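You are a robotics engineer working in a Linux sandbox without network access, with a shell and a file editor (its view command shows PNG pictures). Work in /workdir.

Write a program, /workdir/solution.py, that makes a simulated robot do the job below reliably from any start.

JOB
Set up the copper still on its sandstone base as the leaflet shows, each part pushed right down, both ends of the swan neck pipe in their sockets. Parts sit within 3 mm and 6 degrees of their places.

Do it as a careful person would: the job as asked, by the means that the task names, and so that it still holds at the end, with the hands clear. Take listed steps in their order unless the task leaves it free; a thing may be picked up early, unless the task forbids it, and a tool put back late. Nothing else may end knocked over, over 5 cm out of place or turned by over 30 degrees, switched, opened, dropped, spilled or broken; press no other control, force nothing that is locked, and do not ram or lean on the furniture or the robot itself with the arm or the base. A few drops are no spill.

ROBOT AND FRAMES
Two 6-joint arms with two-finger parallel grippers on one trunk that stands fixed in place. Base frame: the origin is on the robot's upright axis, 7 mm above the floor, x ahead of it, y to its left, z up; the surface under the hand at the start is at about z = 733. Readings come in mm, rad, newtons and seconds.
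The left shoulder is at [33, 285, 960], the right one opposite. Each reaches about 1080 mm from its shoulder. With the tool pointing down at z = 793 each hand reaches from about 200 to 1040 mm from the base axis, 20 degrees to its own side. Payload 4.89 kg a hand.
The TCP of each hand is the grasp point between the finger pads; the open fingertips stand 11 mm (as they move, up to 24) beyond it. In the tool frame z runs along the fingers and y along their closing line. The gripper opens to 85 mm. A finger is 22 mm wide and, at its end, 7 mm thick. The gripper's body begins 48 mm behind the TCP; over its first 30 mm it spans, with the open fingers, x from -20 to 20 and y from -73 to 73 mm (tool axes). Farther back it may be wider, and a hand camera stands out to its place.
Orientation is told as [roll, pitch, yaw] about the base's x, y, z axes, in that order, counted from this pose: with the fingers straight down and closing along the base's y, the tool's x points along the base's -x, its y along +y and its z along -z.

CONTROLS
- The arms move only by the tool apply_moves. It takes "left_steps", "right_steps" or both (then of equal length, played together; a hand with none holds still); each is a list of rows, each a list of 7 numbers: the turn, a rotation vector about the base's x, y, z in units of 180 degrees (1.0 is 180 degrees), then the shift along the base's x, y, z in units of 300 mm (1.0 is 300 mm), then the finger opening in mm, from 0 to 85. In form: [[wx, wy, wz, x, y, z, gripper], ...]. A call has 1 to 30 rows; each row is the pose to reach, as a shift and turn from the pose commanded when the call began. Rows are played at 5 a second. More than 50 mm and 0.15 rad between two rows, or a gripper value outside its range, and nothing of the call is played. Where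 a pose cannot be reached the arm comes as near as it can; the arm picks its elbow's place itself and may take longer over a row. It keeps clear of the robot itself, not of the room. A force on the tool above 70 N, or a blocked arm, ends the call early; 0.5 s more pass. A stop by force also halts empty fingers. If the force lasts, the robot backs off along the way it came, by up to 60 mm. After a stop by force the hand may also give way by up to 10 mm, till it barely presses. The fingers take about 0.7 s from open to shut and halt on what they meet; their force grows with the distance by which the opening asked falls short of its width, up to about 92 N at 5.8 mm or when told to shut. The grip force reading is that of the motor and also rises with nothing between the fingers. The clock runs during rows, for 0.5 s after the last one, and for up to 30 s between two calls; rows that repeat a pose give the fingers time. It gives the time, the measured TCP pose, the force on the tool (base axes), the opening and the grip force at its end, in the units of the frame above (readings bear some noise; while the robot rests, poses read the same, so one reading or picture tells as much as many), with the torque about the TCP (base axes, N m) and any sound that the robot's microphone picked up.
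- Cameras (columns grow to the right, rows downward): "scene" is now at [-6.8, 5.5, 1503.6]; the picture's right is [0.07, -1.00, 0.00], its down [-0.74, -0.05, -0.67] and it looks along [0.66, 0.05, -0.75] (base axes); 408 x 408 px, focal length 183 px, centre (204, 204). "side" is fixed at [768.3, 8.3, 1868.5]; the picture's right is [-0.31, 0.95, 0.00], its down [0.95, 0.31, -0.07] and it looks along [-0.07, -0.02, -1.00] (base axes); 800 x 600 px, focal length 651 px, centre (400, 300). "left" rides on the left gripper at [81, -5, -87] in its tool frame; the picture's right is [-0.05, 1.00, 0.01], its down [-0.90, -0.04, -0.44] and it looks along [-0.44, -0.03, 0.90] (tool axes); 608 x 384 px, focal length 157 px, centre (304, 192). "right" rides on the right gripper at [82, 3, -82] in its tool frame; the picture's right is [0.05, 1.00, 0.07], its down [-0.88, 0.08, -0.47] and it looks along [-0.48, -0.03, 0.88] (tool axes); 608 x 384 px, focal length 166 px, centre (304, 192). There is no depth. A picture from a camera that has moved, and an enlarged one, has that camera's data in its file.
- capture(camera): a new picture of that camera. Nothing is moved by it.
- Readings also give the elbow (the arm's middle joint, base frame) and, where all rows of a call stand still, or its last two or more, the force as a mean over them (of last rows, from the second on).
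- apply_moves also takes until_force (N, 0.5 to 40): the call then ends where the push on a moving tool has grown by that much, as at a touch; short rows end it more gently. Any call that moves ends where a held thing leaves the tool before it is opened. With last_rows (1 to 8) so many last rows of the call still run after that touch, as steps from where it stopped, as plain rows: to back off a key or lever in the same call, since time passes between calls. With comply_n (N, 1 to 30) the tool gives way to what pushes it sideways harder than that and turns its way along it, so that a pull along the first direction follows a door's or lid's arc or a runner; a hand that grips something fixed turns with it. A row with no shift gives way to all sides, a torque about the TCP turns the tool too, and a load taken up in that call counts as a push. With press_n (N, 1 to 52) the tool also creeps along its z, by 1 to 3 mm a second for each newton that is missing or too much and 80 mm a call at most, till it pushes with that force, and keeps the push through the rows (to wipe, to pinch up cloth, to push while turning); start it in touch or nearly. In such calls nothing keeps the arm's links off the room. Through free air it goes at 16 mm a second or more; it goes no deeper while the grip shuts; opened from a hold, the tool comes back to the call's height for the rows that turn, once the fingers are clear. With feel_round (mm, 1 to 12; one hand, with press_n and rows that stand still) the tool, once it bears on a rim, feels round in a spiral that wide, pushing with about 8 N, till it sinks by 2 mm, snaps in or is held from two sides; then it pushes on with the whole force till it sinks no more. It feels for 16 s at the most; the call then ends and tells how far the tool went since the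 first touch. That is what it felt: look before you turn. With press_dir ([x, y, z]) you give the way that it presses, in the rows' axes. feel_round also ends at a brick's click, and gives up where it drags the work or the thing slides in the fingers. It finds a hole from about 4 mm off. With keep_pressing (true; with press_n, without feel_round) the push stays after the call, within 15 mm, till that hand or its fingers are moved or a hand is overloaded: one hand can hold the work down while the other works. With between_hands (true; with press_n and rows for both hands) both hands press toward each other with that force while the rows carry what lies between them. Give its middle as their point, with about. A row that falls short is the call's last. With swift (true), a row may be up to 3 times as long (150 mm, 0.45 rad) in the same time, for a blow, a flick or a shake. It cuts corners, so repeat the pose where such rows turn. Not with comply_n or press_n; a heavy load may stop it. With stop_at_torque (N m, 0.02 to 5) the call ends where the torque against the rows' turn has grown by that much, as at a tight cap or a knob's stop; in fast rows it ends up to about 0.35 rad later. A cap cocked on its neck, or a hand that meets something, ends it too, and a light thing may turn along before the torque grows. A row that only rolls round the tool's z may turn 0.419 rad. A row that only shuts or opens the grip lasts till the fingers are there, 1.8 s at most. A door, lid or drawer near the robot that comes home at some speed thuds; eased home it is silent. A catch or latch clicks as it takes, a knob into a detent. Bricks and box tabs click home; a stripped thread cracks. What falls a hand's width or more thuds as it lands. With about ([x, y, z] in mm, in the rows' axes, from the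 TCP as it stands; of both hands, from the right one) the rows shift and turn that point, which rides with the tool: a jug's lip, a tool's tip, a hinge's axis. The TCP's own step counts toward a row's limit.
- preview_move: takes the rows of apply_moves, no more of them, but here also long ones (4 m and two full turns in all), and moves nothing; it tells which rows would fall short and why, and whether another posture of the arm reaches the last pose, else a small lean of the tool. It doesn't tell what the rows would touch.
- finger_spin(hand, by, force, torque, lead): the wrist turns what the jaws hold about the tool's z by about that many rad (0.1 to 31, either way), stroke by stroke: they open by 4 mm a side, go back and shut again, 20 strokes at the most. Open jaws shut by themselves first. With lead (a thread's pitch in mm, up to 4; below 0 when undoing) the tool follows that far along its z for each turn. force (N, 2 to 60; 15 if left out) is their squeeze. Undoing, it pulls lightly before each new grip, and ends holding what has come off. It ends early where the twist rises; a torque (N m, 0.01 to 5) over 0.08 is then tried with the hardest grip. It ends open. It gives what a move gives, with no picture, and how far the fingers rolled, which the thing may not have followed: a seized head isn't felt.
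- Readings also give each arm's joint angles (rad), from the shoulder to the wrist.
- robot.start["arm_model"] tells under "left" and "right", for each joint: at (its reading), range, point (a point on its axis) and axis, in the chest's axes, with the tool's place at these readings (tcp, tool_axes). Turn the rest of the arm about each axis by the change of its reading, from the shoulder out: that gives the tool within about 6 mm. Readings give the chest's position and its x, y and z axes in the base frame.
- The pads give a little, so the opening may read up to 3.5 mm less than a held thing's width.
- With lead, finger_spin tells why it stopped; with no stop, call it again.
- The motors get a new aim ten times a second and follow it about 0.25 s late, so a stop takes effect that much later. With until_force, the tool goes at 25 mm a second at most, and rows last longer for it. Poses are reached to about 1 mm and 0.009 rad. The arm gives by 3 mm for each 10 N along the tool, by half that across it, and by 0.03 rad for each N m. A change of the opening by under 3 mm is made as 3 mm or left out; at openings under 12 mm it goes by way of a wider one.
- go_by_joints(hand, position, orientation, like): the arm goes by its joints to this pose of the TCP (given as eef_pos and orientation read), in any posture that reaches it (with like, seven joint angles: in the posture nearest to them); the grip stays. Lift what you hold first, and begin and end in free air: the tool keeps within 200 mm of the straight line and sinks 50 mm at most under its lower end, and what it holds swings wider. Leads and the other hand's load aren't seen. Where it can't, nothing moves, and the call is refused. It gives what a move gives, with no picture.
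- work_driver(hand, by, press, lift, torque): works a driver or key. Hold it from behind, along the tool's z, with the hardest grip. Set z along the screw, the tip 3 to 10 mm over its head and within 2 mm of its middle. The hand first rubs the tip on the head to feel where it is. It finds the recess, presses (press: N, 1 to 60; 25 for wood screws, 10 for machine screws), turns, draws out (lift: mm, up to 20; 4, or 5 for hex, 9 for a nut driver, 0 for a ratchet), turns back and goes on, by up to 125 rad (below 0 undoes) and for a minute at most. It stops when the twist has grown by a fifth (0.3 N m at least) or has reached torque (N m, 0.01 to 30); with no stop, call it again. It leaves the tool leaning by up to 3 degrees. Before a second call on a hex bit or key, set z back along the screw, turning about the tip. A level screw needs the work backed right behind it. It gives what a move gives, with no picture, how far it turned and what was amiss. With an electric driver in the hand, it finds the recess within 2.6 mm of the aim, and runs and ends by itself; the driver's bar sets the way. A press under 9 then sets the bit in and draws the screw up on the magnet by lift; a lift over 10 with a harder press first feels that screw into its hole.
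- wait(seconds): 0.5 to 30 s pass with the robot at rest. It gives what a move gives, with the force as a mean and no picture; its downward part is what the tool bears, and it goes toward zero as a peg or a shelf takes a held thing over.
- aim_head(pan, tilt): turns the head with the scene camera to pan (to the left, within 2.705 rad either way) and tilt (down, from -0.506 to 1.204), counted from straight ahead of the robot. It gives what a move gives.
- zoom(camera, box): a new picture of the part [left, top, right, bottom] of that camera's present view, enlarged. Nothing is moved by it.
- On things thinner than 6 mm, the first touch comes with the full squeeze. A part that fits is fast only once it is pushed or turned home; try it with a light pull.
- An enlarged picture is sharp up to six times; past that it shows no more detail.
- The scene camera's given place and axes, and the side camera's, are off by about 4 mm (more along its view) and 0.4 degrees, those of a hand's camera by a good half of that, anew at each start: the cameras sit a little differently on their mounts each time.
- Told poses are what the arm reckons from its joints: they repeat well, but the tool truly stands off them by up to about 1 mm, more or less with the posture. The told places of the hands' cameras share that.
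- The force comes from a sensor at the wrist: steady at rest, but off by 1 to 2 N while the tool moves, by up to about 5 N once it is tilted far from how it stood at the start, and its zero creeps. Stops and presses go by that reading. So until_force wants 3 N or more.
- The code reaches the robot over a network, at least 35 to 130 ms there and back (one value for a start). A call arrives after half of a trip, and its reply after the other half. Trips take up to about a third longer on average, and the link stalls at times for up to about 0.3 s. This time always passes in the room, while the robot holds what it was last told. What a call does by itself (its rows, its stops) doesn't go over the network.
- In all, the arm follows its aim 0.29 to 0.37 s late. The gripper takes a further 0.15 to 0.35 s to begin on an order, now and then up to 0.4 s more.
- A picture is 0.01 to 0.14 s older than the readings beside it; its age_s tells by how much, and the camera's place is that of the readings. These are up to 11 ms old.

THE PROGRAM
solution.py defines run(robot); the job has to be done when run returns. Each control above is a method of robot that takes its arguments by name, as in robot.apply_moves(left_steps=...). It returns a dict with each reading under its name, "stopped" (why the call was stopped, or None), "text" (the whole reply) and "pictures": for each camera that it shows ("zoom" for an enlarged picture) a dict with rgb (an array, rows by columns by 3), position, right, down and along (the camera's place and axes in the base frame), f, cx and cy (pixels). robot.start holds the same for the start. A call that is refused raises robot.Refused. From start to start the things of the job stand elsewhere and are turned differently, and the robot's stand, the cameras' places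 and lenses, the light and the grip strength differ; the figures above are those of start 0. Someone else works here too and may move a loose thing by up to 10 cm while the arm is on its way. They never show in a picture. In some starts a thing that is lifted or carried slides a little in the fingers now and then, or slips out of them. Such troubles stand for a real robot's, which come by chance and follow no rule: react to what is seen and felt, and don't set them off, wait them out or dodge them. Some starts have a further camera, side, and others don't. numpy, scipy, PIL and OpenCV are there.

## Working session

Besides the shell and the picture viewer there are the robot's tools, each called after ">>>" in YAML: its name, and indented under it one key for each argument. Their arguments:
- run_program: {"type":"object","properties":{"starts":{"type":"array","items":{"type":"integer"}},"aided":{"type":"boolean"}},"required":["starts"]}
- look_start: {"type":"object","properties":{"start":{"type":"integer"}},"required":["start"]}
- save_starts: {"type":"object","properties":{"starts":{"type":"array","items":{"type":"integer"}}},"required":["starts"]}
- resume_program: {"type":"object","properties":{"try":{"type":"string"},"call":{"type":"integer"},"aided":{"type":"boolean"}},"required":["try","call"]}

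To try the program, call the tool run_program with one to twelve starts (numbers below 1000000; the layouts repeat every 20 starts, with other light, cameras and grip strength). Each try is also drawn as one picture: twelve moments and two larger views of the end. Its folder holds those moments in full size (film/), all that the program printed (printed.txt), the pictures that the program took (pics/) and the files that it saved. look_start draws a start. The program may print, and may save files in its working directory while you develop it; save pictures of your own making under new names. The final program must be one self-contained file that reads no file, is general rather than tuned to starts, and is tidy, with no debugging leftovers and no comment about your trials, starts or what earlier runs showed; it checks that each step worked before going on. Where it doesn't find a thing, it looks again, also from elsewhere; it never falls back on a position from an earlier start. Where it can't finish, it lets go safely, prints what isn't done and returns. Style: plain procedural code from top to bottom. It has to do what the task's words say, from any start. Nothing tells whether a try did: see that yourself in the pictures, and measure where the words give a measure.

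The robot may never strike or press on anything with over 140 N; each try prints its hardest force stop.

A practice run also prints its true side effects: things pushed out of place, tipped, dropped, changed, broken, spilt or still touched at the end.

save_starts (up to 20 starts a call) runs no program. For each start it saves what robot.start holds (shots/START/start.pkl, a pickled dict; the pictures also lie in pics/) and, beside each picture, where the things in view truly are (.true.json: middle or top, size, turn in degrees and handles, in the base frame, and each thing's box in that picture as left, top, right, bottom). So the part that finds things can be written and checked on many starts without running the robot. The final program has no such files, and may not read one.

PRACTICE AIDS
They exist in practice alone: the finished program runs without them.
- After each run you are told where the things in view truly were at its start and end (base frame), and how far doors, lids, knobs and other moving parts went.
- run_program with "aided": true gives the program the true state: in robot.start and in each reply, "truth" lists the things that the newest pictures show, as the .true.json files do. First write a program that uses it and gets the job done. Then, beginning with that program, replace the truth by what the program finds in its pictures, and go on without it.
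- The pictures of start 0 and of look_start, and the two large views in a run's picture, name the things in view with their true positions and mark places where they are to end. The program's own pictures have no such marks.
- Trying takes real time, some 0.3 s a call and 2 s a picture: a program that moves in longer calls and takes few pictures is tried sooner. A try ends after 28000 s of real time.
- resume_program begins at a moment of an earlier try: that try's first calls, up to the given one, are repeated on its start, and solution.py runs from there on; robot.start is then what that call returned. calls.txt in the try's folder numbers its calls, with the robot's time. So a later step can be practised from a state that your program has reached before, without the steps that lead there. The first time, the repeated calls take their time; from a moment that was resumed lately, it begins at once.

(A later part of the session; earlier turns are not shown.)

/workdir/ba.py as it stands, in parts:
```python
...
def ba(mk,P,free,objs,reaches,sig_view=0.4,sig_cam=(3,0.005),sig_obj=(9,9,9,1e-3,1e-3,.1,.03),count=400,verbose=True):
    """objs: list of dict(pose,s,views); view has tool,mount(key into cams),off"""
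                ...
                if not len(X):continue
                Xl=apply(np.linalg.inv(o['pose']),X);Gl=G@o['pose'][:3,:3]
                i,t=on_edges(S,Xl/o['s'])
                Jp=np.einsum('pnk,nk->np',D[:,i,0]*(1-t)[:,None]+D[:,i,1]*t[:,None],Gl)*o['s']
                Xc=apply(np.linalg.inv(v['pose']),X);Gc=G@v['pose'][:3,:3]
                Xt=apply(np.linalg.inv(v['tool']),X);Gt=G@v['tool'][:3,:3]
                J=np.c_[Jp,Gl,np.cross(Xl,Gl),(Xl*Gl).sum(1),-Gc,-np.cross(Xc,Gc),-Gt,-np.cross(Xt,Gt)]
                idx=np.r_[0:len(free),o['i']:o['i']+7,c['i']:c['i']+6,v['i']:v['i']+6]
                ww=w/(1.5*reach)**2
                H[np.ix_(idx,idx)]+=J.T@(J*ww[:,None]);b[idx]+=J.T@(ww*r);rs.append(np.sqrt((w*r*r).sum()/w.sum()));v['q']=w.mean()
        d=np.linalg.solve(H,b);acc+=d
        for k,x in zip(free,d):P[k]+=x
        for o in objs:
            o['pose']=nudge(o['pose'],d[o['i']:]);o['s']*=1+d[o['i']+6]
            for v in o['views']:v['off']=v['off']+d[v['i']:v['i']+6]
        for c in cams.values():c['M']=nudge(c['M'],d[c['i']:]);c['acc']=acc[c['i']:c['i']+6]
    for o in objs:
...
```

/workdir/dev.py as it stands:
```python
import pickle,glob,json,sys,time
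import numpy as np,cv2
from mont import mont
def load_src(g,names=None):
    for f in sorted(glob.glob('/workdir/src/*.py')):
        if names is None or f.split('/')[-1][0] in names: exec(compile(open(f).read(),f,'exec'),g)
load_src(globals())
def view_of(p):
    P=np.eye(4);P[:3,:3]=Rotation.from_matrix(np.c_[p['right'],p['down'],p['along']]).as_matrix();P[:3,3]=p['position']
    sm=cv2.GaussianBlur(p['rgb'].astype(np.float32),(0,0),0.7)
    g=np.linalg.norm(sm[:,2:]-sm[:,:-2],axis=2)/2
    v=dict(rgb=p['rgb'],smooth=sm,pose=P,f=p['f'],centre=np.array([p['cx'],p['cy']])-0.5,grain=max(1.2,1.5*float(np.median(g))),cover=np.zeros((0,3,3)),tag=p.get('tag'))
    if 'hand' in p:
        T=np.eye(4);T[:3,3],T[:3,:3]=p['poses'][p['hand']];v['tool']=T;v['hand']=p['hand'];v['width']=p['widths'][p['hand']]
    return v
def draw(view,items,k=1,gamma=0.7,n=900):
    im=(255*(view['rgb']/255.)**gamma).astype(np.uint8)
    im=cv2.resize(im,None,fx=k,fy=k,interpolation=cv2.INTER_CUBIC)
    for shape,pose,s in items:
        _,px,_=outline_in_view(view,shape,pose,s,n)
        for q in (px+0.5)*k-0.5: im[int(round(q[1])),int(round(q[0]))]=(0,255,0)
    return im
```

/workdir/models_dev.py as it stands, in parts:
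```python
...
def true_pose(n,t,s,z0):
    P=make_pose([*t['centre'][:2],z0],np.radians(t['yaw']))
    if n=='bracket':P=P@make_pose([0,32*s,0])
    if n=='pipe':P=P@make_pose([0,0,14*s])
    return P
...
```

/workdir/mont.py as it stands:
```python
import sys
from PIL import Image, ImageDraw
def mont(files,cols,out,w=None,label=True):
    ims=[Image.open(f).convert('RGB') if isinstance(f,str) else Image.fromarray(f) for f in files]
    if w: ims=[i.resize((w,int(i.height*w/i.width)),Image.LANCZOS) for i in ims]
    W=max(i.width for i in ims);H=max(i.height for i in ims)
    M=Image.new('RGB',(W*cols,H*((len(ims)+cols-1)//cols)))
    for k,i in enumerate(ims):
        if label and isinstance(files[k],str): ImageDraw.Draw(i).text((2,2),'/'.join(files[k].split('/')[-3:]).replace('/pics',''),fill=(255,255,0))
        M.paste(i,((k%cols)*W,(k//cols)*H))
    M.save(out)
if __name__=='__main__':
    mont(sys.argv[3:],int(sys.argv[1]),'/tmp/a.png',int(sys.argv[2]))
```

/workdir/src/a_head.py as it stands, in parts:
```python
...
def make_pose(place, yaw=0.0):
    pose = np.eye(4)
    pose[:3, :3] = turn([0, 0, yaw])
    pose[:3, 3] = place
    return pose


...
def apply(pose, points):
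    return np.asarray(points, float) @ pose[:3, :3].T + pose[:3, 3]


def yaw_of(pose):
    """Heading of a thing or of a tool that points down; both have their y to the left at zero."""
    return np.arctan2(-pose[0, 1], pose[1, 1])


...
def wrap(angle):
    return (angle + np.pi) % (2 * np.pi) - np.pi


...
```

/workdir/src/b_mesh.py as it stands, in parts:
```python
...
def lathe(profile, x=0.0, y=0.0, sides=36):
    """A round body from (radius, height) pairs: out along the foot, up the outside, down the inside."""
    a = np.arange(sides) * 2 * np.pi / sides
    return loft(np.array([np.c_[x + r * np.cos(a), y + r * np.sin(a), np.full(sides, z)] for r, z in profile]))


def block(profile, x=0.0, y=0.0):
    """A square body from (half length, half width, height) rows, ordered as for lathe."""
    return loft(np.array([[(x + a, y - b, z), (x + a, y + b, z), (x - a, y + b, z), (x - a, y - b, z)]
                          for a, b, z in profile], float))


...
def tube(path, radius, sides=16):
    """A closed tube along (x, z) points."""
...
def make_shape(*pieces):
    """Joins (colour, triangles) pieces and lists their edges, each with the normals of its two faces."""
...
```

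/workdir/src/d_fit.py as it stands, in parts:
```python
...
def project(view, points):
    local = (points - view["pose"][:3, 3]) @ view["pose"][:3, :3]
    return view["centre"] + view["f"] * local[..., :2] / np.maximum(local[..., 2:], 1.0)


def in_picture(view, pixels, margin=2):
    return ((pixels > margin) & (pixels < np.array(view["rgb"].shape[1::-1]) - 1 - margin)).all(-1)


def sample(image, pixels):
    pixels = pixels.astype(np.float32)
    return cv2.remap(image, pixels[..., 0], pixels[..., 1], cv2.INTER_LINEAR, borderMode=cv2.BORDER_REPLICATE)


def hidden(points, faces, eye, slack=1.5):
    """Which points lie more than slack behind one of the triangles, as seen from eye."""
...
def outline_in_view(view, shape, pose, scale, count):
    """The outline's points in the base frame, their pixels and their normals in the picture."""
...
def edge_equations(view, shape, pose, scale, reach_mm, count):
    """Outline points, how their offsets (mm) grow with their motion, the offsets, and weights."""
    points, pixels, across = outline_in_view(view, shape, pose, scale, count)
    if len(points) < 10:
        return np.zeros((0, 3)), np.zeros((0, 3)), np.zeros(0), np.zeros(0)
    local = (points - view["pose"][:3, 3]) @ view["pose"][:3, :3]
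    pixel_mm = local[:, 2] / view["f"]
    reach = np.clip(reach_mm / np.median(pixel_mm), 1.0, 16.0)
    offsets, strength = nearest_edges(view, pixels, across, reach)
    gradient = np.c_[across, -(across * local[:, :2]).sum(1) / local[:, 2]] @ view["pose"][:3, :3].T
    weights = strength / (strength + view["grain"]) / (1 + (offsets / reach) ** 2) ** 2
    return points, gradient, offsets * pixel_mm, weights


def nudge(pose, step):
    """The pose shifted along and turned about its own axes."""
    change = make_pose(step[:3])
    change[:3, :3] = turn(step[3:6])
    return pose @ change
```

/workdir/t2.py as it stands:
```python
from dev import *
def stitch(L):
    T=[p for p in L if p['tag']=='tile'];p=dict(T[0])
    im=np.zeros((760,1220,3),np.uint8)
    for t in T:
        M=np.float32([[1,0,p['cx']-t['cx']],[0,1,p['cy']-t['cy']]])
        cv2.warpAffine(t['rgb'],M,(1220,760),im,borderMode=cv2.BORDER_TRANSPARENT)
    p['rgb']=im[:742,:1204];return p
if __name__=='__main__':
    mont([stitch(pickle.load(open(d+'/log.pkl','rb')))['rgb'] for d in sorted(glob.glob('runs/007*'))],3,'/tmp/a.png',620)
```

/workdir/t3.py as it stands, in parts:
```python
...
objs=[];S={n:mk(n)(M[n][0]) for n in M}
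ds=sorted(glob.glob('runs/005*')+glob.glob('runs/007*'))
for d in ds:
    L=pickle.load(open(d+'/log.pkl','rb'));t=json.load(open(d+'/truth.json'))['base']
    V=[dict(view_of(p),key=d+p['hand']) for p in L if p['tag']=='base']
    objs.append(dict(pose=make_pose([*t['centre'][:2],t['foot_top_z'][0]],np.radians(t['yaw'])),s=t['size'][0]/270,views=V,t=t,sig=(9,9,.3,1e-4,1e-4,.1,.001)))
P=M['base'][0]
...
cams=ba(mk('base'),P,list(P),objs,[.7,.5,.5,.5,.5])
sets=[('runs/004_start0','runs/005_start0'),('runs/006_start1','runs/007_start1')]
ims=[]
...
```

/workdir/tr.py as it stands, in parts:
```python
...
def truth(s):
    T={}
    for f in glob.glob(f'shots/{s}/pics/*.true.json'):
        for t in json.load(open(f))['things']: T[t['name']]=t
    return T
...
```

View /tmp/a.png

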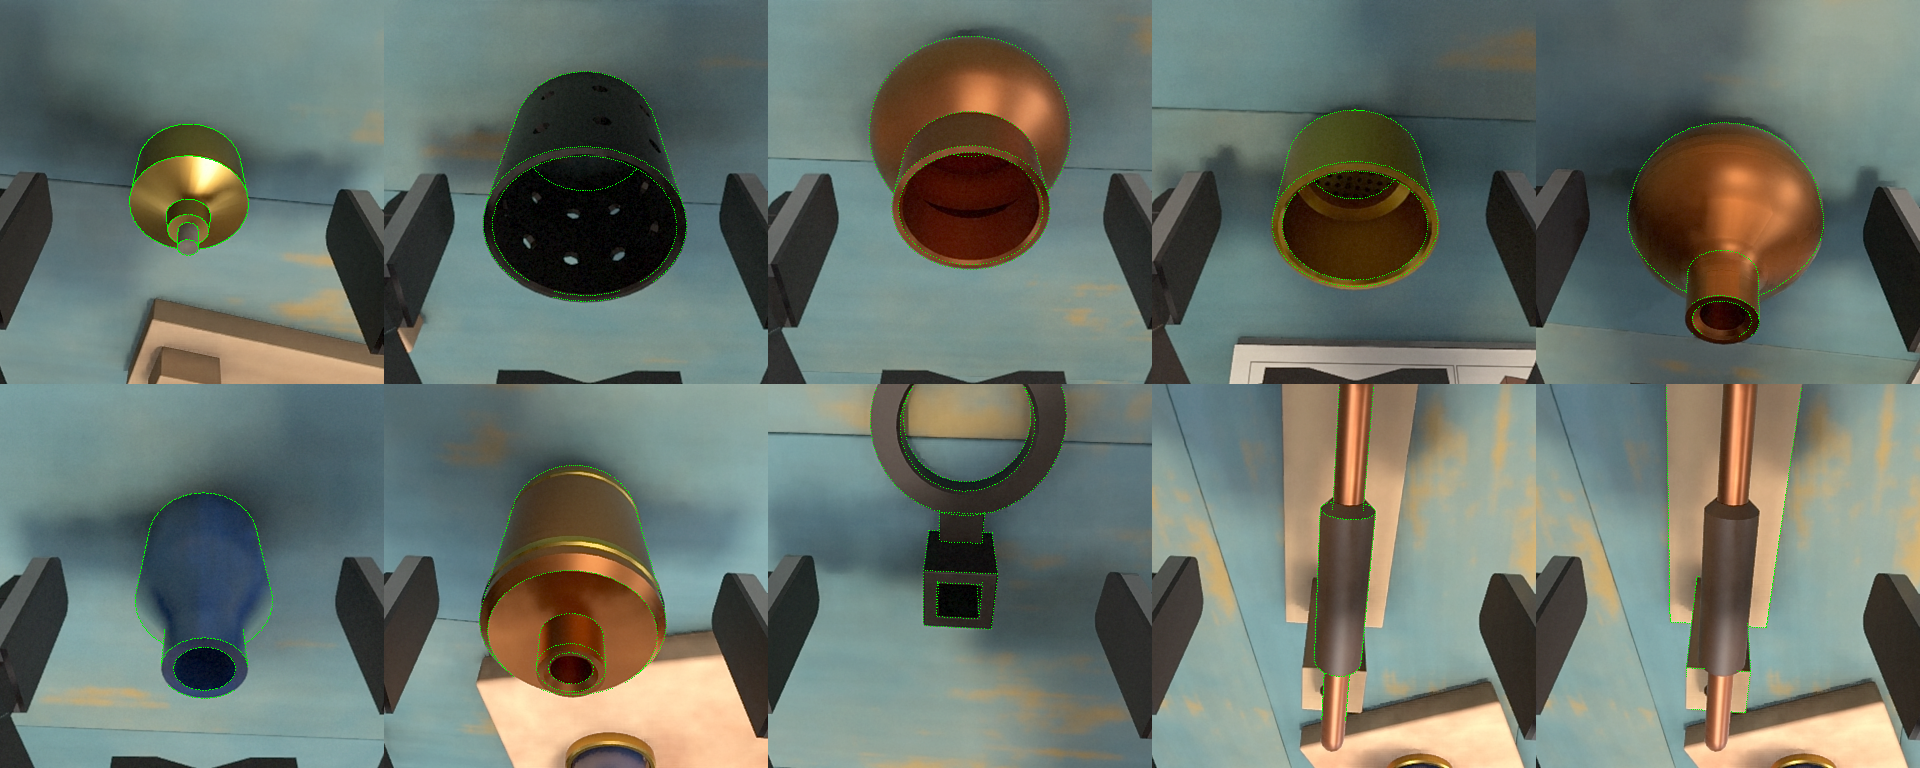

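```bash
cd /workdir; cat > src/c_shapes.py <<'E'

def ring(inner, outer, low, high, x=0.0, y=0.0):
    return lathe([(inner, low), (outer, low), (outer, high), (inner, high), (inner, low)], x, y)


def bend(x, z, radius, start, end):
    return [(x + radius * np.cos(a), z + radius * np.sin(a)) for a in np.radians(np.linspace(start, end, 6))]


SHAPES = {
    "base": make_shape(
        ("stone", box(0, 0, 135, 74.8, 0, 18.4)),
        ("brass", ring(20.8, 25.3, 20, 26, x=-70)),
        ("brass", ring(22.8, 25.2, 20, 26, x=75)),
        ("iron", block([(0, 0, 20), (8.8, 8.8, 20), (8.8, 8.8, 87.7), (5.8, 5.8, 87.7), (5.8, 5.8, 118),
                        (0, 0, 118)], 75, 48))),
    "burner": make_shape(
        ("brass", lathe([(0, 0.5), (19, 0.5), (19, 22), (7, 27), (6, 33), (3, 33), (3, 40), (0, 40)]))),
    "stove": make_shape(("iron", ring(27.2, 30, 0.2, 55.8))),
    "pot": make_shape(
        ("copper", lathe([(0, 0), (26.3, 0), (26.3, 6), (30.5, 6), (33, 8), (37.5, 14), (41, 22), (42, 27),
                          (40.7, 33), (37.2, 40), (30.5, 47), (24.5, 52.2), (24.5, 73.8), (22.2, 73.8),
                          (22.2, 8), (0, 8)]))),
    "column": make_shape(
        ("brass", lathe([(0, 0), (20.6, 0), (20.6, 9), (24.5, 9), (24.5, 39.7), (22, 39.7), (21.5, 12),
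                         (18, 3), (0, 3)]))),
    "dome": make_shape(
        ("copper", lathe([(0, 0), (20.6, 0), (20.6, 9), (25.5, 9), (28, 14), (29, 20), (28.3, 28), (23.2, 35),
                          (16, 41), (9, 46), (8.5, 58), (6.4, 58), (5.3, 46), (0, 46)]))),
    "flask": make_shape(
        ("blue", lathe([(0, 0.5), (21, 0.5), (21, 36), (11, 48), (11, 60), (7.8, 60), (7.8, 4), (0, 4)]))),
    "bracket": make_shape(
        ("iron", ring(19, 27, 0, 7, y=-48)),
        ("iron", block([(6.8, 6.8, 0), (11, 11, 0), (11, 11, 24), (6.8, 6.8, 24), (6.8, 6.8, 0)])),
        ("iron", box(0, -16.5, 7, 5.5, 0, 7))),
    "cooler": make_shape(
        ("copper", lathe([(0, 0), (18, 0), (18, 10), (26, 10), (26, 72.5), (23, 76), (8.5, 76), (8.5, 86.8),
                          (6.1, 86.8), (5.3, 75), (0, 75)]))),
    "pipe": make_shape(
        ("copper", tube([(-72.5, 52)] + bend(-60, 77.8, 12.5, 180, 83) + bend(60, 62.8, 12.5, 83, 0)
                        + [(72.5, 0)], 4.45)),
        ("sleeve", tube([(-26.3, 85.9), (27.3, 79.2)], 8))),
    "holder": make_shape(
        ("wood", box(0, 0, 95, 30, 0, 12)),
        ("wood", box(-72.5, 0, 13.5, 13.5, 12, 78)),
        ("wood", box(72.5, 0, 13.5, 13.5, 12, 26))),
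    "leaflet": make_shape(
        ("paper", block([(0, 0, 0), (212, 97, 0), (212, 1, 269), (0, 0, 269)]))),
}

E
cat > t4.py <<'E'
from models_dev import *
from t2 import stitch
np.set_printoptions(precision=2,suppress=True,linewidth=160)
A={}
def add(v,T,kind):
    s=T['base']['size'][0]/270;z0=T['base']['foot_top_z'][0];T['holder']=T['pipe']
    hsv=cv2.cvtColor(cv2.GaussianBlur(v['rgb'].astype(np.float32),(0,0),1),cv2.COLOR_RGB2HSV)
    tab=(hsv[...,0]>120)&(hsv[...,0]<225)&(hsv[...,1]>.15)&(hsv[...,2]>35);tv=np.median(hsv[tab],0)
    hsv[...,2]/=tv[2];A.setdefault((kind,'table',''),[]).append(hsv[tab][::500]);A.setdefault((kind,'tablemed',''),[]).append(tv[None])
    for n in SHAPES:
        if n not in T or (kind=='hand' and not v['tag'].startswith(n.replace('holder','pipe'))):continue
        P=true_pose(n,T[n],s,z0);F=apply(P,SHAPES[n]['faces']*(s if n!='leaflet' else 1));c=SHAPES[n]['colours']
        for col in set(c):
            m=np.zeros(hsv.shape[:2],np.uint8)
            for f in project(v,F[c==col]):cv2.fillConvexPoly(m,f.round().astype(np.int32),1)
            m=cv2.erode(m,np.ones((11,11)))>0
            if m.sum()>5 and not(n=='base' and col!='stone'):x=hsv[m];A.setdefault((kind,n,col),[]).append(x[np.random.randint(len(x),size=200)])
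for d in sorted(glob.glob('runs/005*')+glob.glob('runs/007*')):
    L=pickle.load(open(d+'/log.pkl','rb'));T=json.load(open(d+'/truth.json'));add(view_of(stitch(L)),T,'scene')
    for p in L[7::4]:add(view_of(p),T,'hand')
for d,c in [('runs/004_start0','runs/005_start0'),('runs/006_start1','runs/007_start1')]:
    for p in pickle.load(open(d+'/log.pkl','rb')):
        if p['tag'].endswith(('above','_at')):add(view_of(p),json.load(open(c+'/truth.json')),'hand')
for k in sorted(A):
    x=np.concatenate(A[k]);x[:,0]=(x[:,0]+60)%360-60;print(*k,*[np.percentile(x[:,i],[5,25,50,75,95]).round(0 if i==0 else 2) for i in range(3)])
E
python3 t4.py
```

```text
hand base stone [19. 23. 25. 27. 34.] [0.43 0.48 0.51 0.55 0.64] [0.91 1.38 1.76 2.16 2.71]
hand bracket iron [ 21.  24.  37.  82. 175.] [0.13 0.23 0.27 0.33 0.56] [0.02 0.06 0.21 0.32 0.68]
hand burner brass [34. 37. 40. 47. 69.] [0.3  0.68 0.76 0.81 0.91] [0.39 0.54 0.9  1.46 2.56]
hand column brass [18. 28. 35. 41. 69.] [0.51 0.78 0.93 0.98 1.  ] [0.26 0.48 0.63 0.87 1.16]
hand cooler copper [12. 18. 22. 31. 44.] [0.43 0.71 0.81 0.92 0.99] [0.25 0.43 0.59 0.98 2.14]
hand dome copper [13. 19. 21. 22. 26.] [0.73 0.8  0.84 0.89 0.96] [0.27 0.54 0.88 1.35 2.31]
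hand flask blue [193. 211. 215. 218. 227.] [0.24 0.54 0.63 0.68 0.88] [0.2  0.5  0.68 0.91 1.14]
hand holder wood [18. 23. 29. 33. 35.] [0.38 0.46 0.5  0.57 0.79] [0.38 0.67 0.97 1.37 1.83]
hand pipe copper [17. 19. 20. 22. 31.] [0.28 0.44 0.65 0.75 0.82] [0.35 0.61 0.78 1.19 1.81]
hand pipe sleeve [18. 20. 22. 23. 30.] [0.28 0.38 0.47 0.55 0.64] [0.27 0.41 0.58 0.71 0.91]
hand pot copper [ 2.  8. 21. 24. 31.] [0.62 0.75 0.82 0.97 0.99] [0.23 0.36 0.47 0.63 1.54]
hand stove iron [ -4.  54. 116. 143. 218.] [0.1  0.19 0.24 0.34 0.56] [0.01 0.02 0.06 0.2  0.38]
hand table  [140. 154. 163. 178. 194.] [0.17 0.23 0.27 0.32 0.37] [0.56 0.79 1.   1.13 1.32]
hand tablemed  [147. 155. 163. 177. 185.] [0.19 0.24 0.27 0.31 0.32] [ 65.9   79.85  91.27 110.19 124.41]
scene base stone [19. 23. 25. 28. 32.] [0.43 0.49 0.54 0.58 0.7 ] [0.67 1.71 1.93 2.19 2.48]
scene bracket iron [ 12.  24.  38.  64. 148.] [0.1  0.16 0.21 0.28 0.4 ] [0.03 0.09 0.14 0.3  0.45]
scene burner brass [33. 39. 45. 54. 61.] [0.15 0.54 0.71 0.78 0.89] [0.41 0.68 1.21 1.89 2.59]
scene column brass [27. 31. 37. 53. 62.] [0.55 0.74 0.82 0.94 1.  ] [0.41 0.51 0.68 0.89 1.21]
scene cooler copper [14. 19. 25. 30. 38.] [0.5  0.69 0.78 0.84 0.95] [0.42 0.53 0.66 1.07 1.88]
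scene dome copper [15. 17. 20. 22. 28.] [0.53 0.72 0.78 0.84 0.91] [0.41 0.62 0.94 1.38 2.12]
scene flask blue [209. 213. 215. 219. 223.] [0.42 0.57 0.61 0.65 0.7 ] [0.45 0.64 0.78 0.9  1.13]
scene holder wood [24. 27. 30. 31. 34.] [0.46 0.51 0.56 0.6  0.67] [0.61 0.89 1.16 1.37 1.62]
scene leaflet paper [19. 24. 25. 29. 32.] [0.2  0.23 0.31 0.39 0.64] [0.87 1.36 1.73 1.95 2.33]
scene pipe sleeve [15. 19. 20. 22. 75.] [0.19 0.38 0.51 0.63 0.71] [0.34 0.42 0.59 0.78 0.88]
scene pot copper [ 3. 15. 19. 22. 29.] [0.62 0.74 0.79 0.86 0.98] [0.33 0.48 0.64 1.01 1.64]
scene stove iron [ 27.  49.  73. 103. 147.] [0.09 0.16 0.21 0.28 0.41] [0.04 0.06 0.1  0.14 0.27]
scene table  [131. 146. 157. 176. 196.] [0.16 0.19 0.23 0.27 0.35] [0.67 0.89 1.   1.07 1.14]
scene tablemed  [142. 148. 165. 177. 190.] [0.18 0.19 0.22 0.25 0.28] [ 91.2   96.99 102.13 129.38 134.89]
```

```bash
cd /workdir; cat >> src/d_fit.py <<'E'

def fit(views, shape, pose, scale, freedom, reach_mm):
    """Draws a pose and scale onto the nearest edges.

    freedom tells how far they may be off: along and about the shape's own axes, and in scale.
    """
    stiffness = 1 / (np.array(freedom, float) + 1e-6) ** 2
    gone = np.zeros(7)
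    for reach in list(np.geomspace(max(reach_mm, 0.6), 0.5, 7)) + [0.4]:
        matrix, pull = np.diag(stiffness), -stiffness * gone
        for view in views:
            points, gradient, offsets, weights = edge_equations(view, shape, pose, scale, reach, 300)
            rows = motion_rows(pose, points, gradient)
            matrix += rows.T @ (rows * weights[:, None])
            pull += rows.T @ (weights * offsets)
        step = np.linalg.solve(matrix, pull)
        gone += step
        pose, scale = nudge(pose, step), scale * (1 + step[6])
    return pose, scale

E
python3 - <<'E'
s=open('/workdir/src/d_fit.py').read()
s=s.replace('''(1 + (offsets / reach) ** 2) ** 2
''','''(1 + (offsets / reach) ** 2) ** 2 / (reach * pixel_mm) ** 2
''').replace('''def nudge(''','''def motion_rows(pose, points, gradient):
    """How the offsets change as the points shift along, turn about and grow from the axes of pose."""
    points, gradient = apply(np.linalg.inv(pose), points), gradient @ pose[:3, :3]
    return np.c_[gradient, np.cross(points, gradient), (points * gradient).sum(1)]


def nudge(''')
open('/workdir/src/d_fit.py','w').write(s)
s=open('/workdir/ba.py').read().replace("ww=w/(1.5*reach)**2","ww=w/2")
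open('/workdir/ba.py','w').write(s)
s=open('/workdir/dev.py').read()
a=s.index('def view_of');b=s.index("    if 'hand' in p")
s=s[:a]+"def view_of(p):\n    v=make_view(p);v['tag']=p.get('tag')\n"+s[b:]
open('/workdir/dev.py','w').write(s)
E
cat > src/e_find.py <<'E'

# ---------------------------------------------------------------- finding things in a picture

# Hue (degrees), saturation, and brightness as a share of the table's: each from, to.
COLOURS = {
    "stone": (5, 44, 0.33, 0.70, 0.85, 99), "wood": (12, 44, 0.33, 0.74, 0.45, 2.2),
    "paper": (-40, 100, -1, 0.38, 1.05, 99), "copper": (-10, 33, 0.57, 2, 0.15, 99),
    "brass": (28, 72, 0.50, 2, 0.20, 99), "blue": (203, 245, 0.44, 2, 0.15, 2.5),
    "iron": (-99, 999, -1, 2, -1, 0.42), "sleeve": (0, 45, 0.20, 0.72, 0.20, 1.0),
}

# How far a pose may be off, as fit takes it.
STANDING = (20, 20, 0.7, 0, 0, 0.3, 0.003)
ANY_SIZE = (30, 30, 0, 0, 0, 0.3, 0.05)


def make_view(picture):
    """A picture with its camera's pose and the maps that searches and fits work on."""
    pose = make_pose(picture["position"])
    pose[:3, :3] = Rotation.from_matrix(np.c_[picture["right"], picture["down"], picture["along"]]).as_matrix()
    smooth = cv2.GaussianBlur(picture["rgb"].astype(np.float32), (0, 0), 0.7)
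    gx, gy = cv2.Sobel(smooth, -1, 1, 0) / 8, cv2.Sobel(smooth, -1, 0, 1) / 8
    xx, yy, xy = (gx * gx).sum(2), (gy * gy).sum(2), (gx * gy).sum(2)
    grain = max(1.5, 1.5 * float(np.sqrt(np.median(xx + yy))))
    edges = np.dstack([xx - yy, 2 * xy]) / (xx + yy + (2.5 * grain) ** 2)[..., None]
    hsv = cv2.cvtColor(smooth, cv2.COLOR_RGB2HSV)
    hsv[..., 0] = (hsv[..., 0] + 60) % 360 - 60
    table = (abs(hsv[..., 0] - 170) < 50) & (hsv[..., 1] > 0.15) & (hsv[..., 2] > 35)
    hsv[..., 2] /= np.median(hsv[..., 2][table]) if table.mean() > 0.05 else 90
    return {"rgb": picture["rgb"], "pose": pose, "f": picture["f"], "smooth": smooth, "grain": grain,
            "centre": np.array([picture["cx"], picture["cy"]]) - 0.5, "edges": edges, "hsv": hsv,
            "cover": np.zeros((0, 3, 3))}


def likeness(hsv, colour):
    """From 0 to 1, how well each pixel has one of the COLOURS."""
    low, high = np.array(COLOURS[colour], np.float32).reshape(3, 2).T
    return np.clip(0.5 + np.minimum(hsv - low, high - hsv) / np.float32([8, 0.1, 0.15]), 0, 1).prod(-1)


def extent(shape):
    """The middle of a shape and half its size along its axes."""
    low, high = shape["faces"].min((0, 1)), shape["faces"].max((0, 1))
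    return (low + high) / 2, (high - low) / 2


def agreement(edges, pixels, across):
    """From -1 to 1, how well the picture's edges at these pixels lie at right angles to across."""
    found = sample(edges, pixels)
    return found[..., 0] * (across[:, 0] ** 2 - across[:, 1] ** 2) + found[..., 1] * 2 * across.prod(1)


def match(view, shape, pose, scale):
    """From 0 to 1, how well the picture shows this shape at this pose, by its edges and its colours."""
    _, pixels, across = outline_in_view(view, shape, pose, scale, 300)
    if len(pixels) < 25:
        return 0.0
    near = pixels + np.array([-1, 0, 1])[:, None, None] * across
    edges = np.clip((agreement(view["edges"], near, across).max(0) - 0.25) / 0.45, 0, 1).mean()
    eye, faces = view["pose"][:3, 3], apply(pose, shape["faces"] * scale)
    areas = np.cumsum(np.maximum(-np.linalg.det(faces - eye), 0))
    index = np.searchsorted(areas, (np.arange(150) + 0.5) * areas[-1] / 150)
    spots = np.einsum("nc,nck->nk", np.random.default_rng(0).dirichlet([1, 1, 1], 150), faces[index])
    pixels = project(view, spots)
    shown = in_picture(view, pixels) & ~hidden(spots, np.r_[faces, view["cover"]], eye)
    if not shown.any():
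        return 0.0
    hsv = view["hsv"][tuple(pixels[shown, ::-1].round().astype(int).T)]
    wanted = shape["colours"][index][shown]
    share = sum(likeness(hsv[wanted == colour], colour).sum() for colour in set(wanted)) / len(wanted)
    return float(edges * min(1.0, 0.4 + share))


def search(view, shape, poses, scale, span, step, freedom, axes=np.eye(3)[:2], keep=3):
    """Tries the poses, shifted by up to span along axes; fits the best few; gives (match, pose, scale)."""
    marks = np.arange(-np.ceil(span / step), np.ceil(span / step) + 1) * step
    shifts = np.stack(np.meshgrid(*[marks] * len(axes)), -1).reshape(-1, len(axes)) @ axes
    middle = extent(shape)[0] * scale
    depth = max(apply(np.linalg.inv(view["pose"]) @ poses[0], middle)[2], 50)
    edges = cv2.GaussianBlur(view["edges"], (0, 0), max(0.6 * step * view["f"] / depth, 0.5))
    tried = []
    for pose in poses:
        points, _, across = outline_in_view(view, shape, pose, scale, 160)
        if len(points) >= 15:
            pixels = project(view, points + shifts[:, None])
            scores = (agreement(edges, pixels, across) * in_picture(view, pixels)).sum(1) / (len(points) + 20)
            tried.append((scores.max(), make_pose(shifts[scores.argmax()]) @ pose))
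    best = (0.0, poses[0], scale)
    for _, pose in sorted(tried, key=lambda entry: -entry[0])[:keep]:
        pose, size = fit([view], shape, pose, scale, freedom, step)
        best = max(best, (match(view, shape, pose, size), pose, size), key=lambda entry: entry[0])
    return best


def colour_spots(view, colour, middle, span, radius, count):
    """The likeliest places, level with middle and within span of it, of a patch of colour with this radius."""
    step = max(radius / 6, 3.0)
    marks = np.arange(-span - 2 * radius, span + 2 * radius, step)
    places = middle + np.stack(np.meshgrid(marks, marks, [0.0]), -1)[:, :, 0]
    pixels = project(view, places)
    free = np.ones(view["rgb"].shape[:2], np.uint8)
    for corners in np.clip(project(view, view["cover"]), -9999, 9999).astype(np.int32):
        cv2.fillConvexPoly(free, corners, 0)
    patch = sample(likeness(view["hsv"], colour) * free, pixels) * in_picture(view, pixels)
    blob = cv2.GaussianBlur(patch, (0, 0), 0.6 * radius / step) - cv2.GaussianBlur(patch, (0, 0), 1.5 * radius / step)
    peaks = (blob == cv2.dilate(blob, np.ones((7, 7)))) & (blob > 0.04)
    peaks &= np.linalg.norm(places - middle, axis=-1) <= span
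    return places[peaks][np.argsort(-blob[peaks])[:count]]


def find(view, shape, poses, scale, span, freedom=STANDING, count=5):
    """Looks for a shape in any of these poses, with its middle within span of the first one's."""
    middle, half = (scale * value for value in extent(shape))
    radius = np.sqrt(np.prod(np.sort(half)[1:]))
    best = (0.0, poses[0], scale)
    for spot in colour_spots(view, shape["colours"][0], apply(poses[0], middle), span, radius, count):
        there = [make_pose((spot - apply(pose, middle)) * [1, 1, 0]) @ pose for pose in poses]
        found = search(view, shape, there, scale, 0.7 * half.max(), half.max() / 16, freedom, keep=5)
        best = max(best, found, key=lambda entry: entry[0])
        if best[0] > 0.8:
            break
    return best

E
cat > t5.py <<'E'
from models_dev import *
from t2 import stitch
np.set_printoptions(precision=2,suppress=True,linewidth=160)
for d in sorted(glob.glob('runs/005*')+glob.glob('runs/007*')):
    L=pickle.load(open(d+'/log.pkl','rb'));T=json.load(open(d+'/truth.json'));v=view_of(stitch(L));T['holder']=T['pipe']
    s0=T['base']['size'][0]/270;z0=T['base']['foot_top_z'][0];t0=time.time();s=1;out=[];items=[]
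    for n in 'base leaflet holder pot cooler dome column burner stove bracket flask'.split():
        yaws=np.radians(np.arange(0,360,6)) if n in('base','holder','bracket') else np.radians(np.arange(60,121,5)) if n=='leaflet' else [0]
        big=n in('base','leaflet')
        m,P,k=find(v,SHAPES[n],[make_pose([700,0,z0],y) for y in yaws],1 if big else s,750,ANY_SIZE if big else STANDING,2 if big else 5)
        if n=='base':s=k
        items.append((SHAPES[n],P,k))
        if n in T:
            Q=true_pose(n,T[n],s0,z0);e=np.linalg.norm(P[:2,3]-Q[:2,3]);ey=abs(np.degrees(wrap(yaw_of(P)-yaw_of(Q)))) if len(yaws)>20 else 0
        else:e=ey=0
        out.append(f'{n[:3]} {m:.2f}'+(f' BAD {e:.0f} {ey:.0f}' if e>28 or ey>8 else ''))
        v['cover']=np.r_[v['cover'],apply(P,SHAPES[n]['faces']*k)]
    print(d[9:],f'{s/s0:.3f} {time.time()-t0:.1f}s',*out)
E
python3 t5.py
```

```text
start0 1.002 4.7s bas 0.99 lea 0.95 hol 0.86 pot 0.99 coo 0.86 dom 0.87 col 0.97 bur 0.93 sto 0.97 bra 0.24 BAD 867 167 fla 0.96
start10 0.995 5.3s bas 0.97 lea 0.88 hol 0.87 pot 0.95 coo 0.96 dom 0.89 col 0.94 bur 0.86 sto 1.00 bra 0.27 BAD 536 162 fla 0.91
start2 0.994 5.6s bas 0.98 lea 0.96 hol 0.89 pot 0.98 coo 0.97 dom 0.87 col 0.97 bur 0.97 sto 0.96 bra 0.21 BAD 516 137 fla 0.92
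start1 0.998 6.2s bas 0.97 lea 0.71 hol 0.90 pot 0.98 coo 0.98 dom 0.84 col 0.99 bur 0.91 sto 0.98 bra 0.46 BAD 420 87 fla 0.93
start24 0.998 6.6s bas 0.98 lea 0.93 hol 0.35 BAD 581 170 pot 0.98 coo 0.45 BAD 85 0 dom 0.55 BAD 95 0 col 0.96 bur 0.86 sto 0.98 bra 0.76 fla 0.92
start25 0.996 5.9s bas 0.95 lea 0.96 hol 0.92 pot 0.96 coo 0.91 dom 0.95 col 0.97 bur 0.87 sto 0.94 bra 0.24 BAD 1010 114 fla 0.93
start26 0.999 4.6s bas 0.95 lea 0.71 hol 0.90 pot 0.95 coo 0.88 dom 0.77 col 0.96 bur 0.96 sto 0.99 bra 0.76 fla 0.95
start27 1.004 5.4s bas 0.95 lea 0.98 hol 0.88 pot 0.97 coo 0.87 dom 0.77 col 0.87 bur 0.95 sto 0.98 bra 0.34 BAD 457 101 fla 0.89
start28 0.993 5.3s bas 0.98 lea 0.99 hol 0.89 pot 0.97 coo 0.92 dom 0.85 col 0.97 bur 0.89 sto 0.93 bra 0.33 BAD 709 61 fla 0.93
start29 0.981 4.3s bas 0.95 lea 0.80 hol 0.89 pot 0.98 coo 0.91 dom 0.87 col 0.96 bur 0.89 sto 0.98 bra 0.32 BAD 623 71 fla 0.93
start32 0.989 5.6s bas 0.91 lea 0.92 hol 0.83 pot 0.98 coo 0.89 dom 0.79 col 0.92 bur 0.23 BAD 641 0 sto 0.86 bra 0.26 BAD 446 5 fla 0.92
start34 0.986 6.4s bas 0.98 lea 0.86 hol 0.92 pot 0.96 coo 0.83 dom 0.82 col 0.98 bur 0.89 sto 0.97 bra 0.50 BAD 557 29 fla 0.97
start36 0.999 5.9s bas 0.94 lea 0.80 hol 0.85 pot 0.96 coo 0.89 dom 0.88 col 0.93 bur 0.90 sto 0.95 bra 0.21 BAD 606 178 fla 0.91
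start37 0.995 4.9s bas 0.95 lea 0.95 hol 0.90 pot 0.98 coo 0.48 BAD 445 0 dom 0.24 BAD 582 0 col 0.96 bur 0.97 sto 0.98 bra 0.86 fla 0.96
start39 0.997 6.5s bas 0.94 lea 0.98 hol 0.75 pot 0.85 coo 0.75 dom 0.78 col 0.89 bur 0.89 sto 0.88 bra 0.20 BAD 303 175 fla 0.80
```

```bash
cd /workdir; python3 - <<'E'
s=open('/workdir/src/e_find.py').read()
s=s.replace('''    return np.clip(0.5 + np.minimum(hsv - low, high - hsv) / np.float32([8, 0.1, 0.15]), 0, 1).prod(-1)
''','''    like = np.clip(0.5 + np.minimum(hsv - low, high - hsv) / np.float32([8, 0.1, 0.15]), 0, 1).prod(-1)
    glint = (colour in ("copper", "brass")) & (hsv[..., 2] > 1.6) & (hsv[..., 0] < 75)
    return np.maximum(like, np.float32(0.6) * glint)
''')
s=s.replace('''    free = np.ones(view["rgb"].shape[:2], np.uint8)
''','''    free = table_area(view)
''').replace('''def colour_spots(''','''def table_area(view):
    """Mask of the table top in the picture, with what stands on it."""
    mask = cv2.morphologyEx(view["table"].astype(np.uint8), cv2.MORPH_OPEN, np.ones((9, 9)))
    pieces = cv2.findContours(mask, cv2.RETR_EXTERNAL, cv2.CHAIN_APPROX_SIMPLE)[0]
    pieces = [piece for piece in pieces if cv2.contourArea(piece) > 0.02 * mask.size]
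    if not pieces:
        return np.ones_like(mask)
    return cv2.fillConvexPoly(np.zeros_like(mask), cv2.convexHull(np.concatenate(pieces)), 1)


def colour_spots(''').replace('''"hsv": hsv,
            "cover"''','''"hsv": hsv,
            "table": table, "cover"''')
open('/workdir/src/e_find.py','w').write(s)
E
sed -i 's/2 if big else 5/2 if big else 8/' t5.py; python3 t5.py
```

```text
start0 1.002 2.6s bas 0.99 lea 0.64 hol 0.86 pot 0.99 coo 0.86 dom 0.87 col 0.97 bur 0.92 sto 0.97 bra 0.84 fla 0.96
start10 0.995 3.8s bas 0.97 lea 0.23 BAD 800 0 hol 0.19 BAD 596 100 pot 0.39 BAD 198 0 coo 0.13 BAD 494 0 dom 0.16 BAD 534 0 col 0.31 BAD 732 0 bur 0.11 BAD 526 0 sto 1.00 bra 0.89 fla 0.92
start2 0.994 7.3s bas 0.98 lea 0.00 BAD 398 0 hol 0.16 BAD 373 171 pot 0.47 BAD 703 0 coo 0.40 BAD 388 0 dom 0.22 BAD 786 0 col 0.45 BAD 184 0 bur 0.24 BAD 504 0 sto 0.39 BAD 63 0 bra 0.40 BAD 833 84 fla 0.92
start1 0.998 3.3s bas 0.97 lea 0.71 hol 0.90 pot 0.98 coo 0.98 dom 0.84 col 0.99 bur 0.92 sto 0.98 bra 0.91 fla 0.93
start24 0.998 7.4s bas 0.98 lea 0.00 hol 0.35 BAD 138 2 pot 0.97 coo 0.95 dom 0.37 BAD 415 0 col 0.44 BAD 82 0 bur 0.73 BAD 88 0 sto 0.98 bra 0.79 BAD 582 76 fla 0.92
start25 0.996 2.6s bas 0.95 lea 0.80 hol 0.92 pot 0.96 coo 0.91 dom 0.95 col 0.97 bur 0.87 sto 0.94 bra 0.85 fla 0.93
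start26 0.999 2.2s bas 0.95 lea 0.00 hol 0.90 pot 0.95 coo 0.44 BAD 381 0 dom 0.17 BAD 66 0 col 0.00 BAD 178 0 bur 0.00 BAD 164 0 sto 0.99 bra 0.64 BAD 443 159 fla 0.96
start27 0.957 3.1s bas 0.00 BAD 105 92 lea 0.00 hol 0.10 BAD 441 154 pot 0.91 coo 0.00 BAD 301 0 dom 0.00 BAD 300 0 col 0.37 BAD 271 0 bur 0.00 BAD 107 0 sto 0.22 BAD 149 0 bra 0.72 BAD 544 77 fla 0.88
start28 0.993 2.6s bas 0.98 lea 0.77 hol 0.89 pot 0.97 coo 0.92 dom 0.85 col 0.97 bur 0.89 sto 0.93 bra 0.88 fla 0.93
start29 0.981 7.2s bas 0.95 lea 0.46 hol 0.89 pot 0.98 coo 0.91 dom 0.87 col 0.96 bur 0.89 sto 0.98 bra 0.78 fla 0.93
start32 0.989 4.3s bas 0.91 lea 0.00 hol 0.39 BAD 71 31 pot 0.98 coo 0.89 dom 0.79 col 0.92 bur 0.92 sto 0.35 BAD 521 0 bra 0.95 BAD 54 56 fla 0.00 BAD 232 0
start34 1.071 1.6s bas 0.00 BAD 209 159 lea 0.17 hol 0.37 BAD 302 8 pot 0.30 BAD 348 0 coo 0.00 BAD 267 0 dom 0.00 BAD 224 0 col 0.00 BAD 391 0 bur 0.00 BAD 277 0 sto 0.27 BAD 263 0 bra 0.81 fla 0.00 BAD 544 0
start36 0.999 6.4s bas 0.94 lea 0.80 hol 0.85 pot 0.96 coo 0.89 dom 0.88 col 0.93 bur 0.91 sto 0.95 bra 0.79 fla 0.91
start37 0.954 0.9s bas 0.00 BAD 111 117 lea 0.00 BAD 335 0 hol 0.19 BAD 444 32 pot 0.58 BAD 491 0 coo 0.00 BAD 301 0 dom 0.00 BAD 457 0 col 0.40 BAD 422 0 bur 0.00 BAD 320 0 sto 0.00 BAD 487 0 bra 0.00 BAD 184 33 fla 0.00 BAD 228 0
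start39 0.963 1.6s bas 0.21 BAD 96 96 lea 0.00 hol 0.00 BAD 341 82 pot 0.00 BAD 227 0 coo 0.00 BAD 219 0 dom 0.00 BAD 192 0 col 0.00 BAD 275 0 bur 0.00 BAD 340 0 sto 0.22 BAD 585 0 bra 0.72 fla 0.79
```

```bash
cd /workdir; cat > t6.py <<'E'
from models_dev import *
from t2 import stitch
ims=[]
for d in ['runs/007_start27','runs/007_start34']:
    L=pickle.load(open(d+'/log.pkl','rb'));v=view_of(stitch(L))
    a=table_area(v)
    ims.append(np.dstack([v['table']*255,a*128,0*a]).astype(np.uint8))
mont(ims,2,'/tmp/a.png',500)
E
python3 t6.py
```

```text
(no output)
```

View /tmp/a.png

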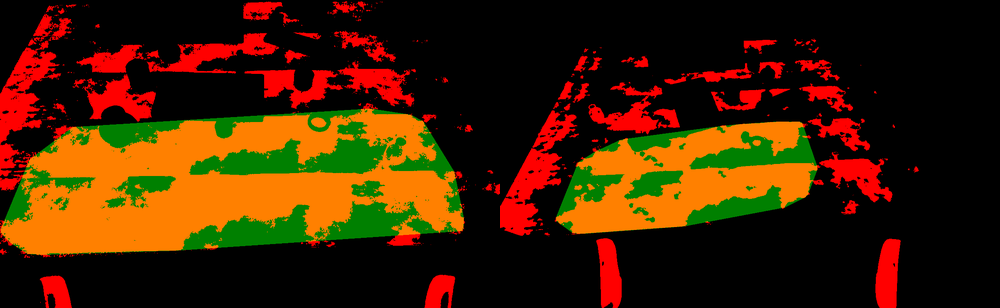

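```bash
cd /workdir; python3 - <<'E'
s=open('/workdir/src/e_find.py').read()
a=s.index('def table_area');b=s.index('def colour_spots')
s=s[:a]+s[b:]
s=s.replace('''    free = table_area(view)
''','''    free = np.ones(view["rgb"].shape[:2], np.uint8)
''').replace('''"table": table, ''','')
s=s.replace('''    table = (abs(hsv[..., 0] - 170) < 50) & (hsv[..., 1] > 0.15) & (hsv[..., 2] > 35)
''','''    table = ((abs(hsv[..., 0] - 160) < 85) | (hsv[..., 1] < 0.15)) & (hsv[..., 2] > 50)
''')
s=s.replace('''    blob = cv2.GaussianBlur(patch, (0, 0), 0.6 * radius / step) - cv2.GaussianBlur(patch, (0, 0), 1.5 * radius / step)
    peaks = (blob == cv2.dilate(blob, np.ones((7, 7)))) & (blob > 0.04)
''','''    patch = cv2.GaussianBlur(patch, (0, 0), 0.8 * radius / step) * (radius / step) ** 2 / 4
    xx, yy, xy = (cv2.Sobel(patch, -1, *order) for order in ((2, 0), (0, 2), (1, 1)))
    blob = -(xx + yy) / 2 - np.hypot((xx - yy) / 2, xy)
    peaks = (blob == cv2.dilate(blob, np.ones((7, 7)))) & (blob > 0.03)
''')
open('/workdir/src/e_find.py','w').write(s)
E
python3 t5.py
```

```text
start0 1.002 6.1s bas 0.99 lea 0.95 hol 0.86 pot 0.99 coo 0.86 dom 0.87 col 0.97 bur 0.93 sto 0.97 bra 0.38 BAD 546 93 fla 0.96
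start10 0.995 6.2s bas 0.97 lea 0.86 hol 0.87 pot 0.95 coo 0.96 dom 0.89 col 0.94 bur 0.86 sto 1.00 bra 0.48 BAD 539 118 fla 0.91
start2 0.994 7.2s bas 0.98 lea 0.92 hol 0.89 pot 0.99 coo 0.97 dom 0.87 col 0.97 bur 0.97 sto 0.97 bra 0.37 BAD 497 174 fla 0.93
start1 0.998 8.2s bas 0.97 lea 0.71 hol 0.90 pot 0.98 coo 0.98 dom 0.84 col 0.99 bur 0.92 sto 0.99 bra 0.44 BAD 456 60 fla 0.93
start24 0.998 7.3s bas 0.98 lea 0.93 hol 0.87 pot 0.98 coo 0.95 dom 0.80 col 0.97 bur 0.86 sto 0.98 bra 0.76 fla 0.92
start25 0.996 7.7s bas 0.95 lea 0.98 hol 0.92 pot 0.96 coo 0.92 dom 0.95 col 0.97 bur 0.87 sto 0.93 bra 0.51 BAD 428 163 fla 0.93
start26 0.999 6.8s bas 0.95 lea 0.71 hol 0.90 pot 0.96 coo 0.90 dom 0.77 col 0.96 bur 0.95 sto 0.99 bra 0.76 fla 0.95
start27 1.004 6.9s bas 0.95 lea 0.98 hol 0.88 pot 0.97 coo 0.86 dom 0.77 col 0.88 bur 0.95 sto 0.97 bra 0.85 fla 0.88
start28 0.993 6.7s bas 0.98 lea 0.99 hol 0.89 pot 0.97 coo 0.92 dom 0.85 col 0.98 bur 0.89 sto 0.93 bra 0.50 BAD 535 16 fla 0.94
start29 0.981 6.1s bas 0.95 lea 0.80 hol 0.89 pot 0.98 coo 0.91 dom 0.87 col 0.95 bur 0.90 sto 0.98 bra 0.36 BAD 606 104 fla 0.93
start32 0.989 7.9s bas 0.91 lea 0.92 hol 0.83 pot 0.97 coo 0.89 dom 0.79 col 0.92 bur 0.91 sto 0.84 bra 0.38 BAD 242 165 fla 0.92
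start34 0.985 6.6s bas 0.98 lea 0.84 hol 0.92 pot 0.97 coo 0.81 dom 0.82 col 0.98 bur 0.89 sto 0.97 bra 0.88 fla 0.98
start36 0.999 7.6s bas 0.94 lea 0.79 hol 0.85 pot 0.96 coo 0.89 dom 0.88 col 0.93 bur 0.91 sto 0.95 bra 0.78 fla 0.91
start37 0.995 6.0s bas 0.95 lea 0.95 hol 0.90 pot 0.99 coo 0.90 dom 0.93 col 0.97 bur 0.97 sto 0.98 bra 0.86 fla 0.96
start39 0.997 10.0s bas 0.94 lea 0.98 hol 0.75 pot 0.85 coo 0.75 dom 0.77 col 0.89 bur 0.88 sto 0.92 bra 0.27 BAD 548 117 fla 0.80
```

```bash
cd /workdir; python3 - <<'E'
s=open('/workdir/src/e_find.py').read()
s=s.replace('''"hsv": hsv,
            "cover"''','''"hsv": hsv,
            "table": table.astype(np.float32), "cover"''')
s=s.replace('''    return places[peaks][np.argsort(-blob[peaks])[:count]]''','''    on_table = cv2.GaussianBlur(sample(view["table"], pixels) * in_picture(view, pixels), (0, 0), 1.5 * radius / step)
    return places[peaks][np.argsort(-(blob * (0.02 + on_table ** 2))[peaks])[:count]]''')
open('/workdir/src/e_find.py','w').write(s)
E
python3 t5.py
```

```text
start0 1.002 2.6s bas 0.99 lea 0.95 hol 0.86 pot 0.99 coo 0.86 dom 0.87 col 0.97 bur 0.93 sto 0.97 bra 0.84 fla 0.96
start10 0.995 3.0s bas 0.97 lea 0.86 hol 0.87 pot 0.95 coo 0.96 dom 0.89 col 0.94 bur 0.86 sto 1.00 bra 0.89 fla 0.91
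start2 0.994 2.9s bas 0.98 lea 0.92 hol 0.89 pot 0.99 coo 0.97 dom 0.87 col 0.97 bur 0.97 sto 0.94 bra 0.86 fla 0.93
start1 0.998 2.6s bas 0.97 lea 0.71 hol 0.90 pot 0.98 coo 0.98 dom 0.84 col 0.99 bur 0.92 sto 0.99 bra 0.91 fla 0.93
start24 0.998 7.0s bas 0.98 lea 0.93 hol 0.87 pot 0.98 coo 0.95 dom 0.80 col 0.97 bur 0.86 sto 0.98 bra 0.76 fla 0.92
start25 0.996 3.9s bas 0.95 lea 0.98 hol 0.92 pot 0.96 coo 0.92 dom 0.95 col 0.97 bur 0.87 sto 0.93 bra 0.85 fla 0.93
start26 0.999 6.5s bas 0.95 lea 0.71 hol 0.90 pot 0.96 coo 0.90 dom 0.77 col 0.96 bur 0.95 sto 0.99 bra 0.76 fla 0.95
start27 1.004 2.6s bas 0.95 lea 0.98 hol 0.88 pot 0.97 coo 0.86 dom 0.77 col 0.88 bur 0.95 sto 0.97 bra 0.85 fla 0.88
start28 0.993 2.6s bas 0.98 lea 0.99 hol 0.89 pot 0.97 coo 0.92 dom 0.85 col 0.98 bur 0.89 sto 0.93 bra 0.88 fla 0.94
start29 0.981 6.6s bas 0.95 lea 0.80 hol 0.89 pot 0.98 coo 0.91 dom 0.87 col 0.95 bur 0.90 sto 0.98 bra 0.77 fla 0.93
start32 0.989 2.6s bas 0.91 lea 0.92 hol 0.83 pot 0.97 coo 0.89 dom 0.79 col 0.92 bur 0.91 sto 0.84 bra 0.82 fla 0.92
start34 0.985 3.7s bas 0.98 lea 0.69 hol 0.92 pot 0.97 coo 0.44 BAD 96 0 dom 0.46 BAD 577 0 col 0.38 BAD 631 0 bur 0.67 BAD 654 0 sto 0.97 bra 0.88 fla 0.98
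start36 0.999 7.2s bas 0.94 lea 0.79 hol 0.85 pot 0.96 coo 0.89 dom 0.88 col 0.93 bur 0.91 sto 0.95 bra 0.78 fla 0.91
start37 0.995 3.5s bas 0.95 lea 0.95 hol 0.90 pot 0.99 coo 0.90 dom 0.93 col 0.97 bur 0.97 sto 0.98 bra 0.86 fla 0.96
start39 0.997 10.3s bas 0.94 lea 0.98 hol 0.75 pot 0.85 coo 0.75 dom 0.77 col 0.89 bur 0.88 sto 0.92 bra 0.76 fla 0.80
```

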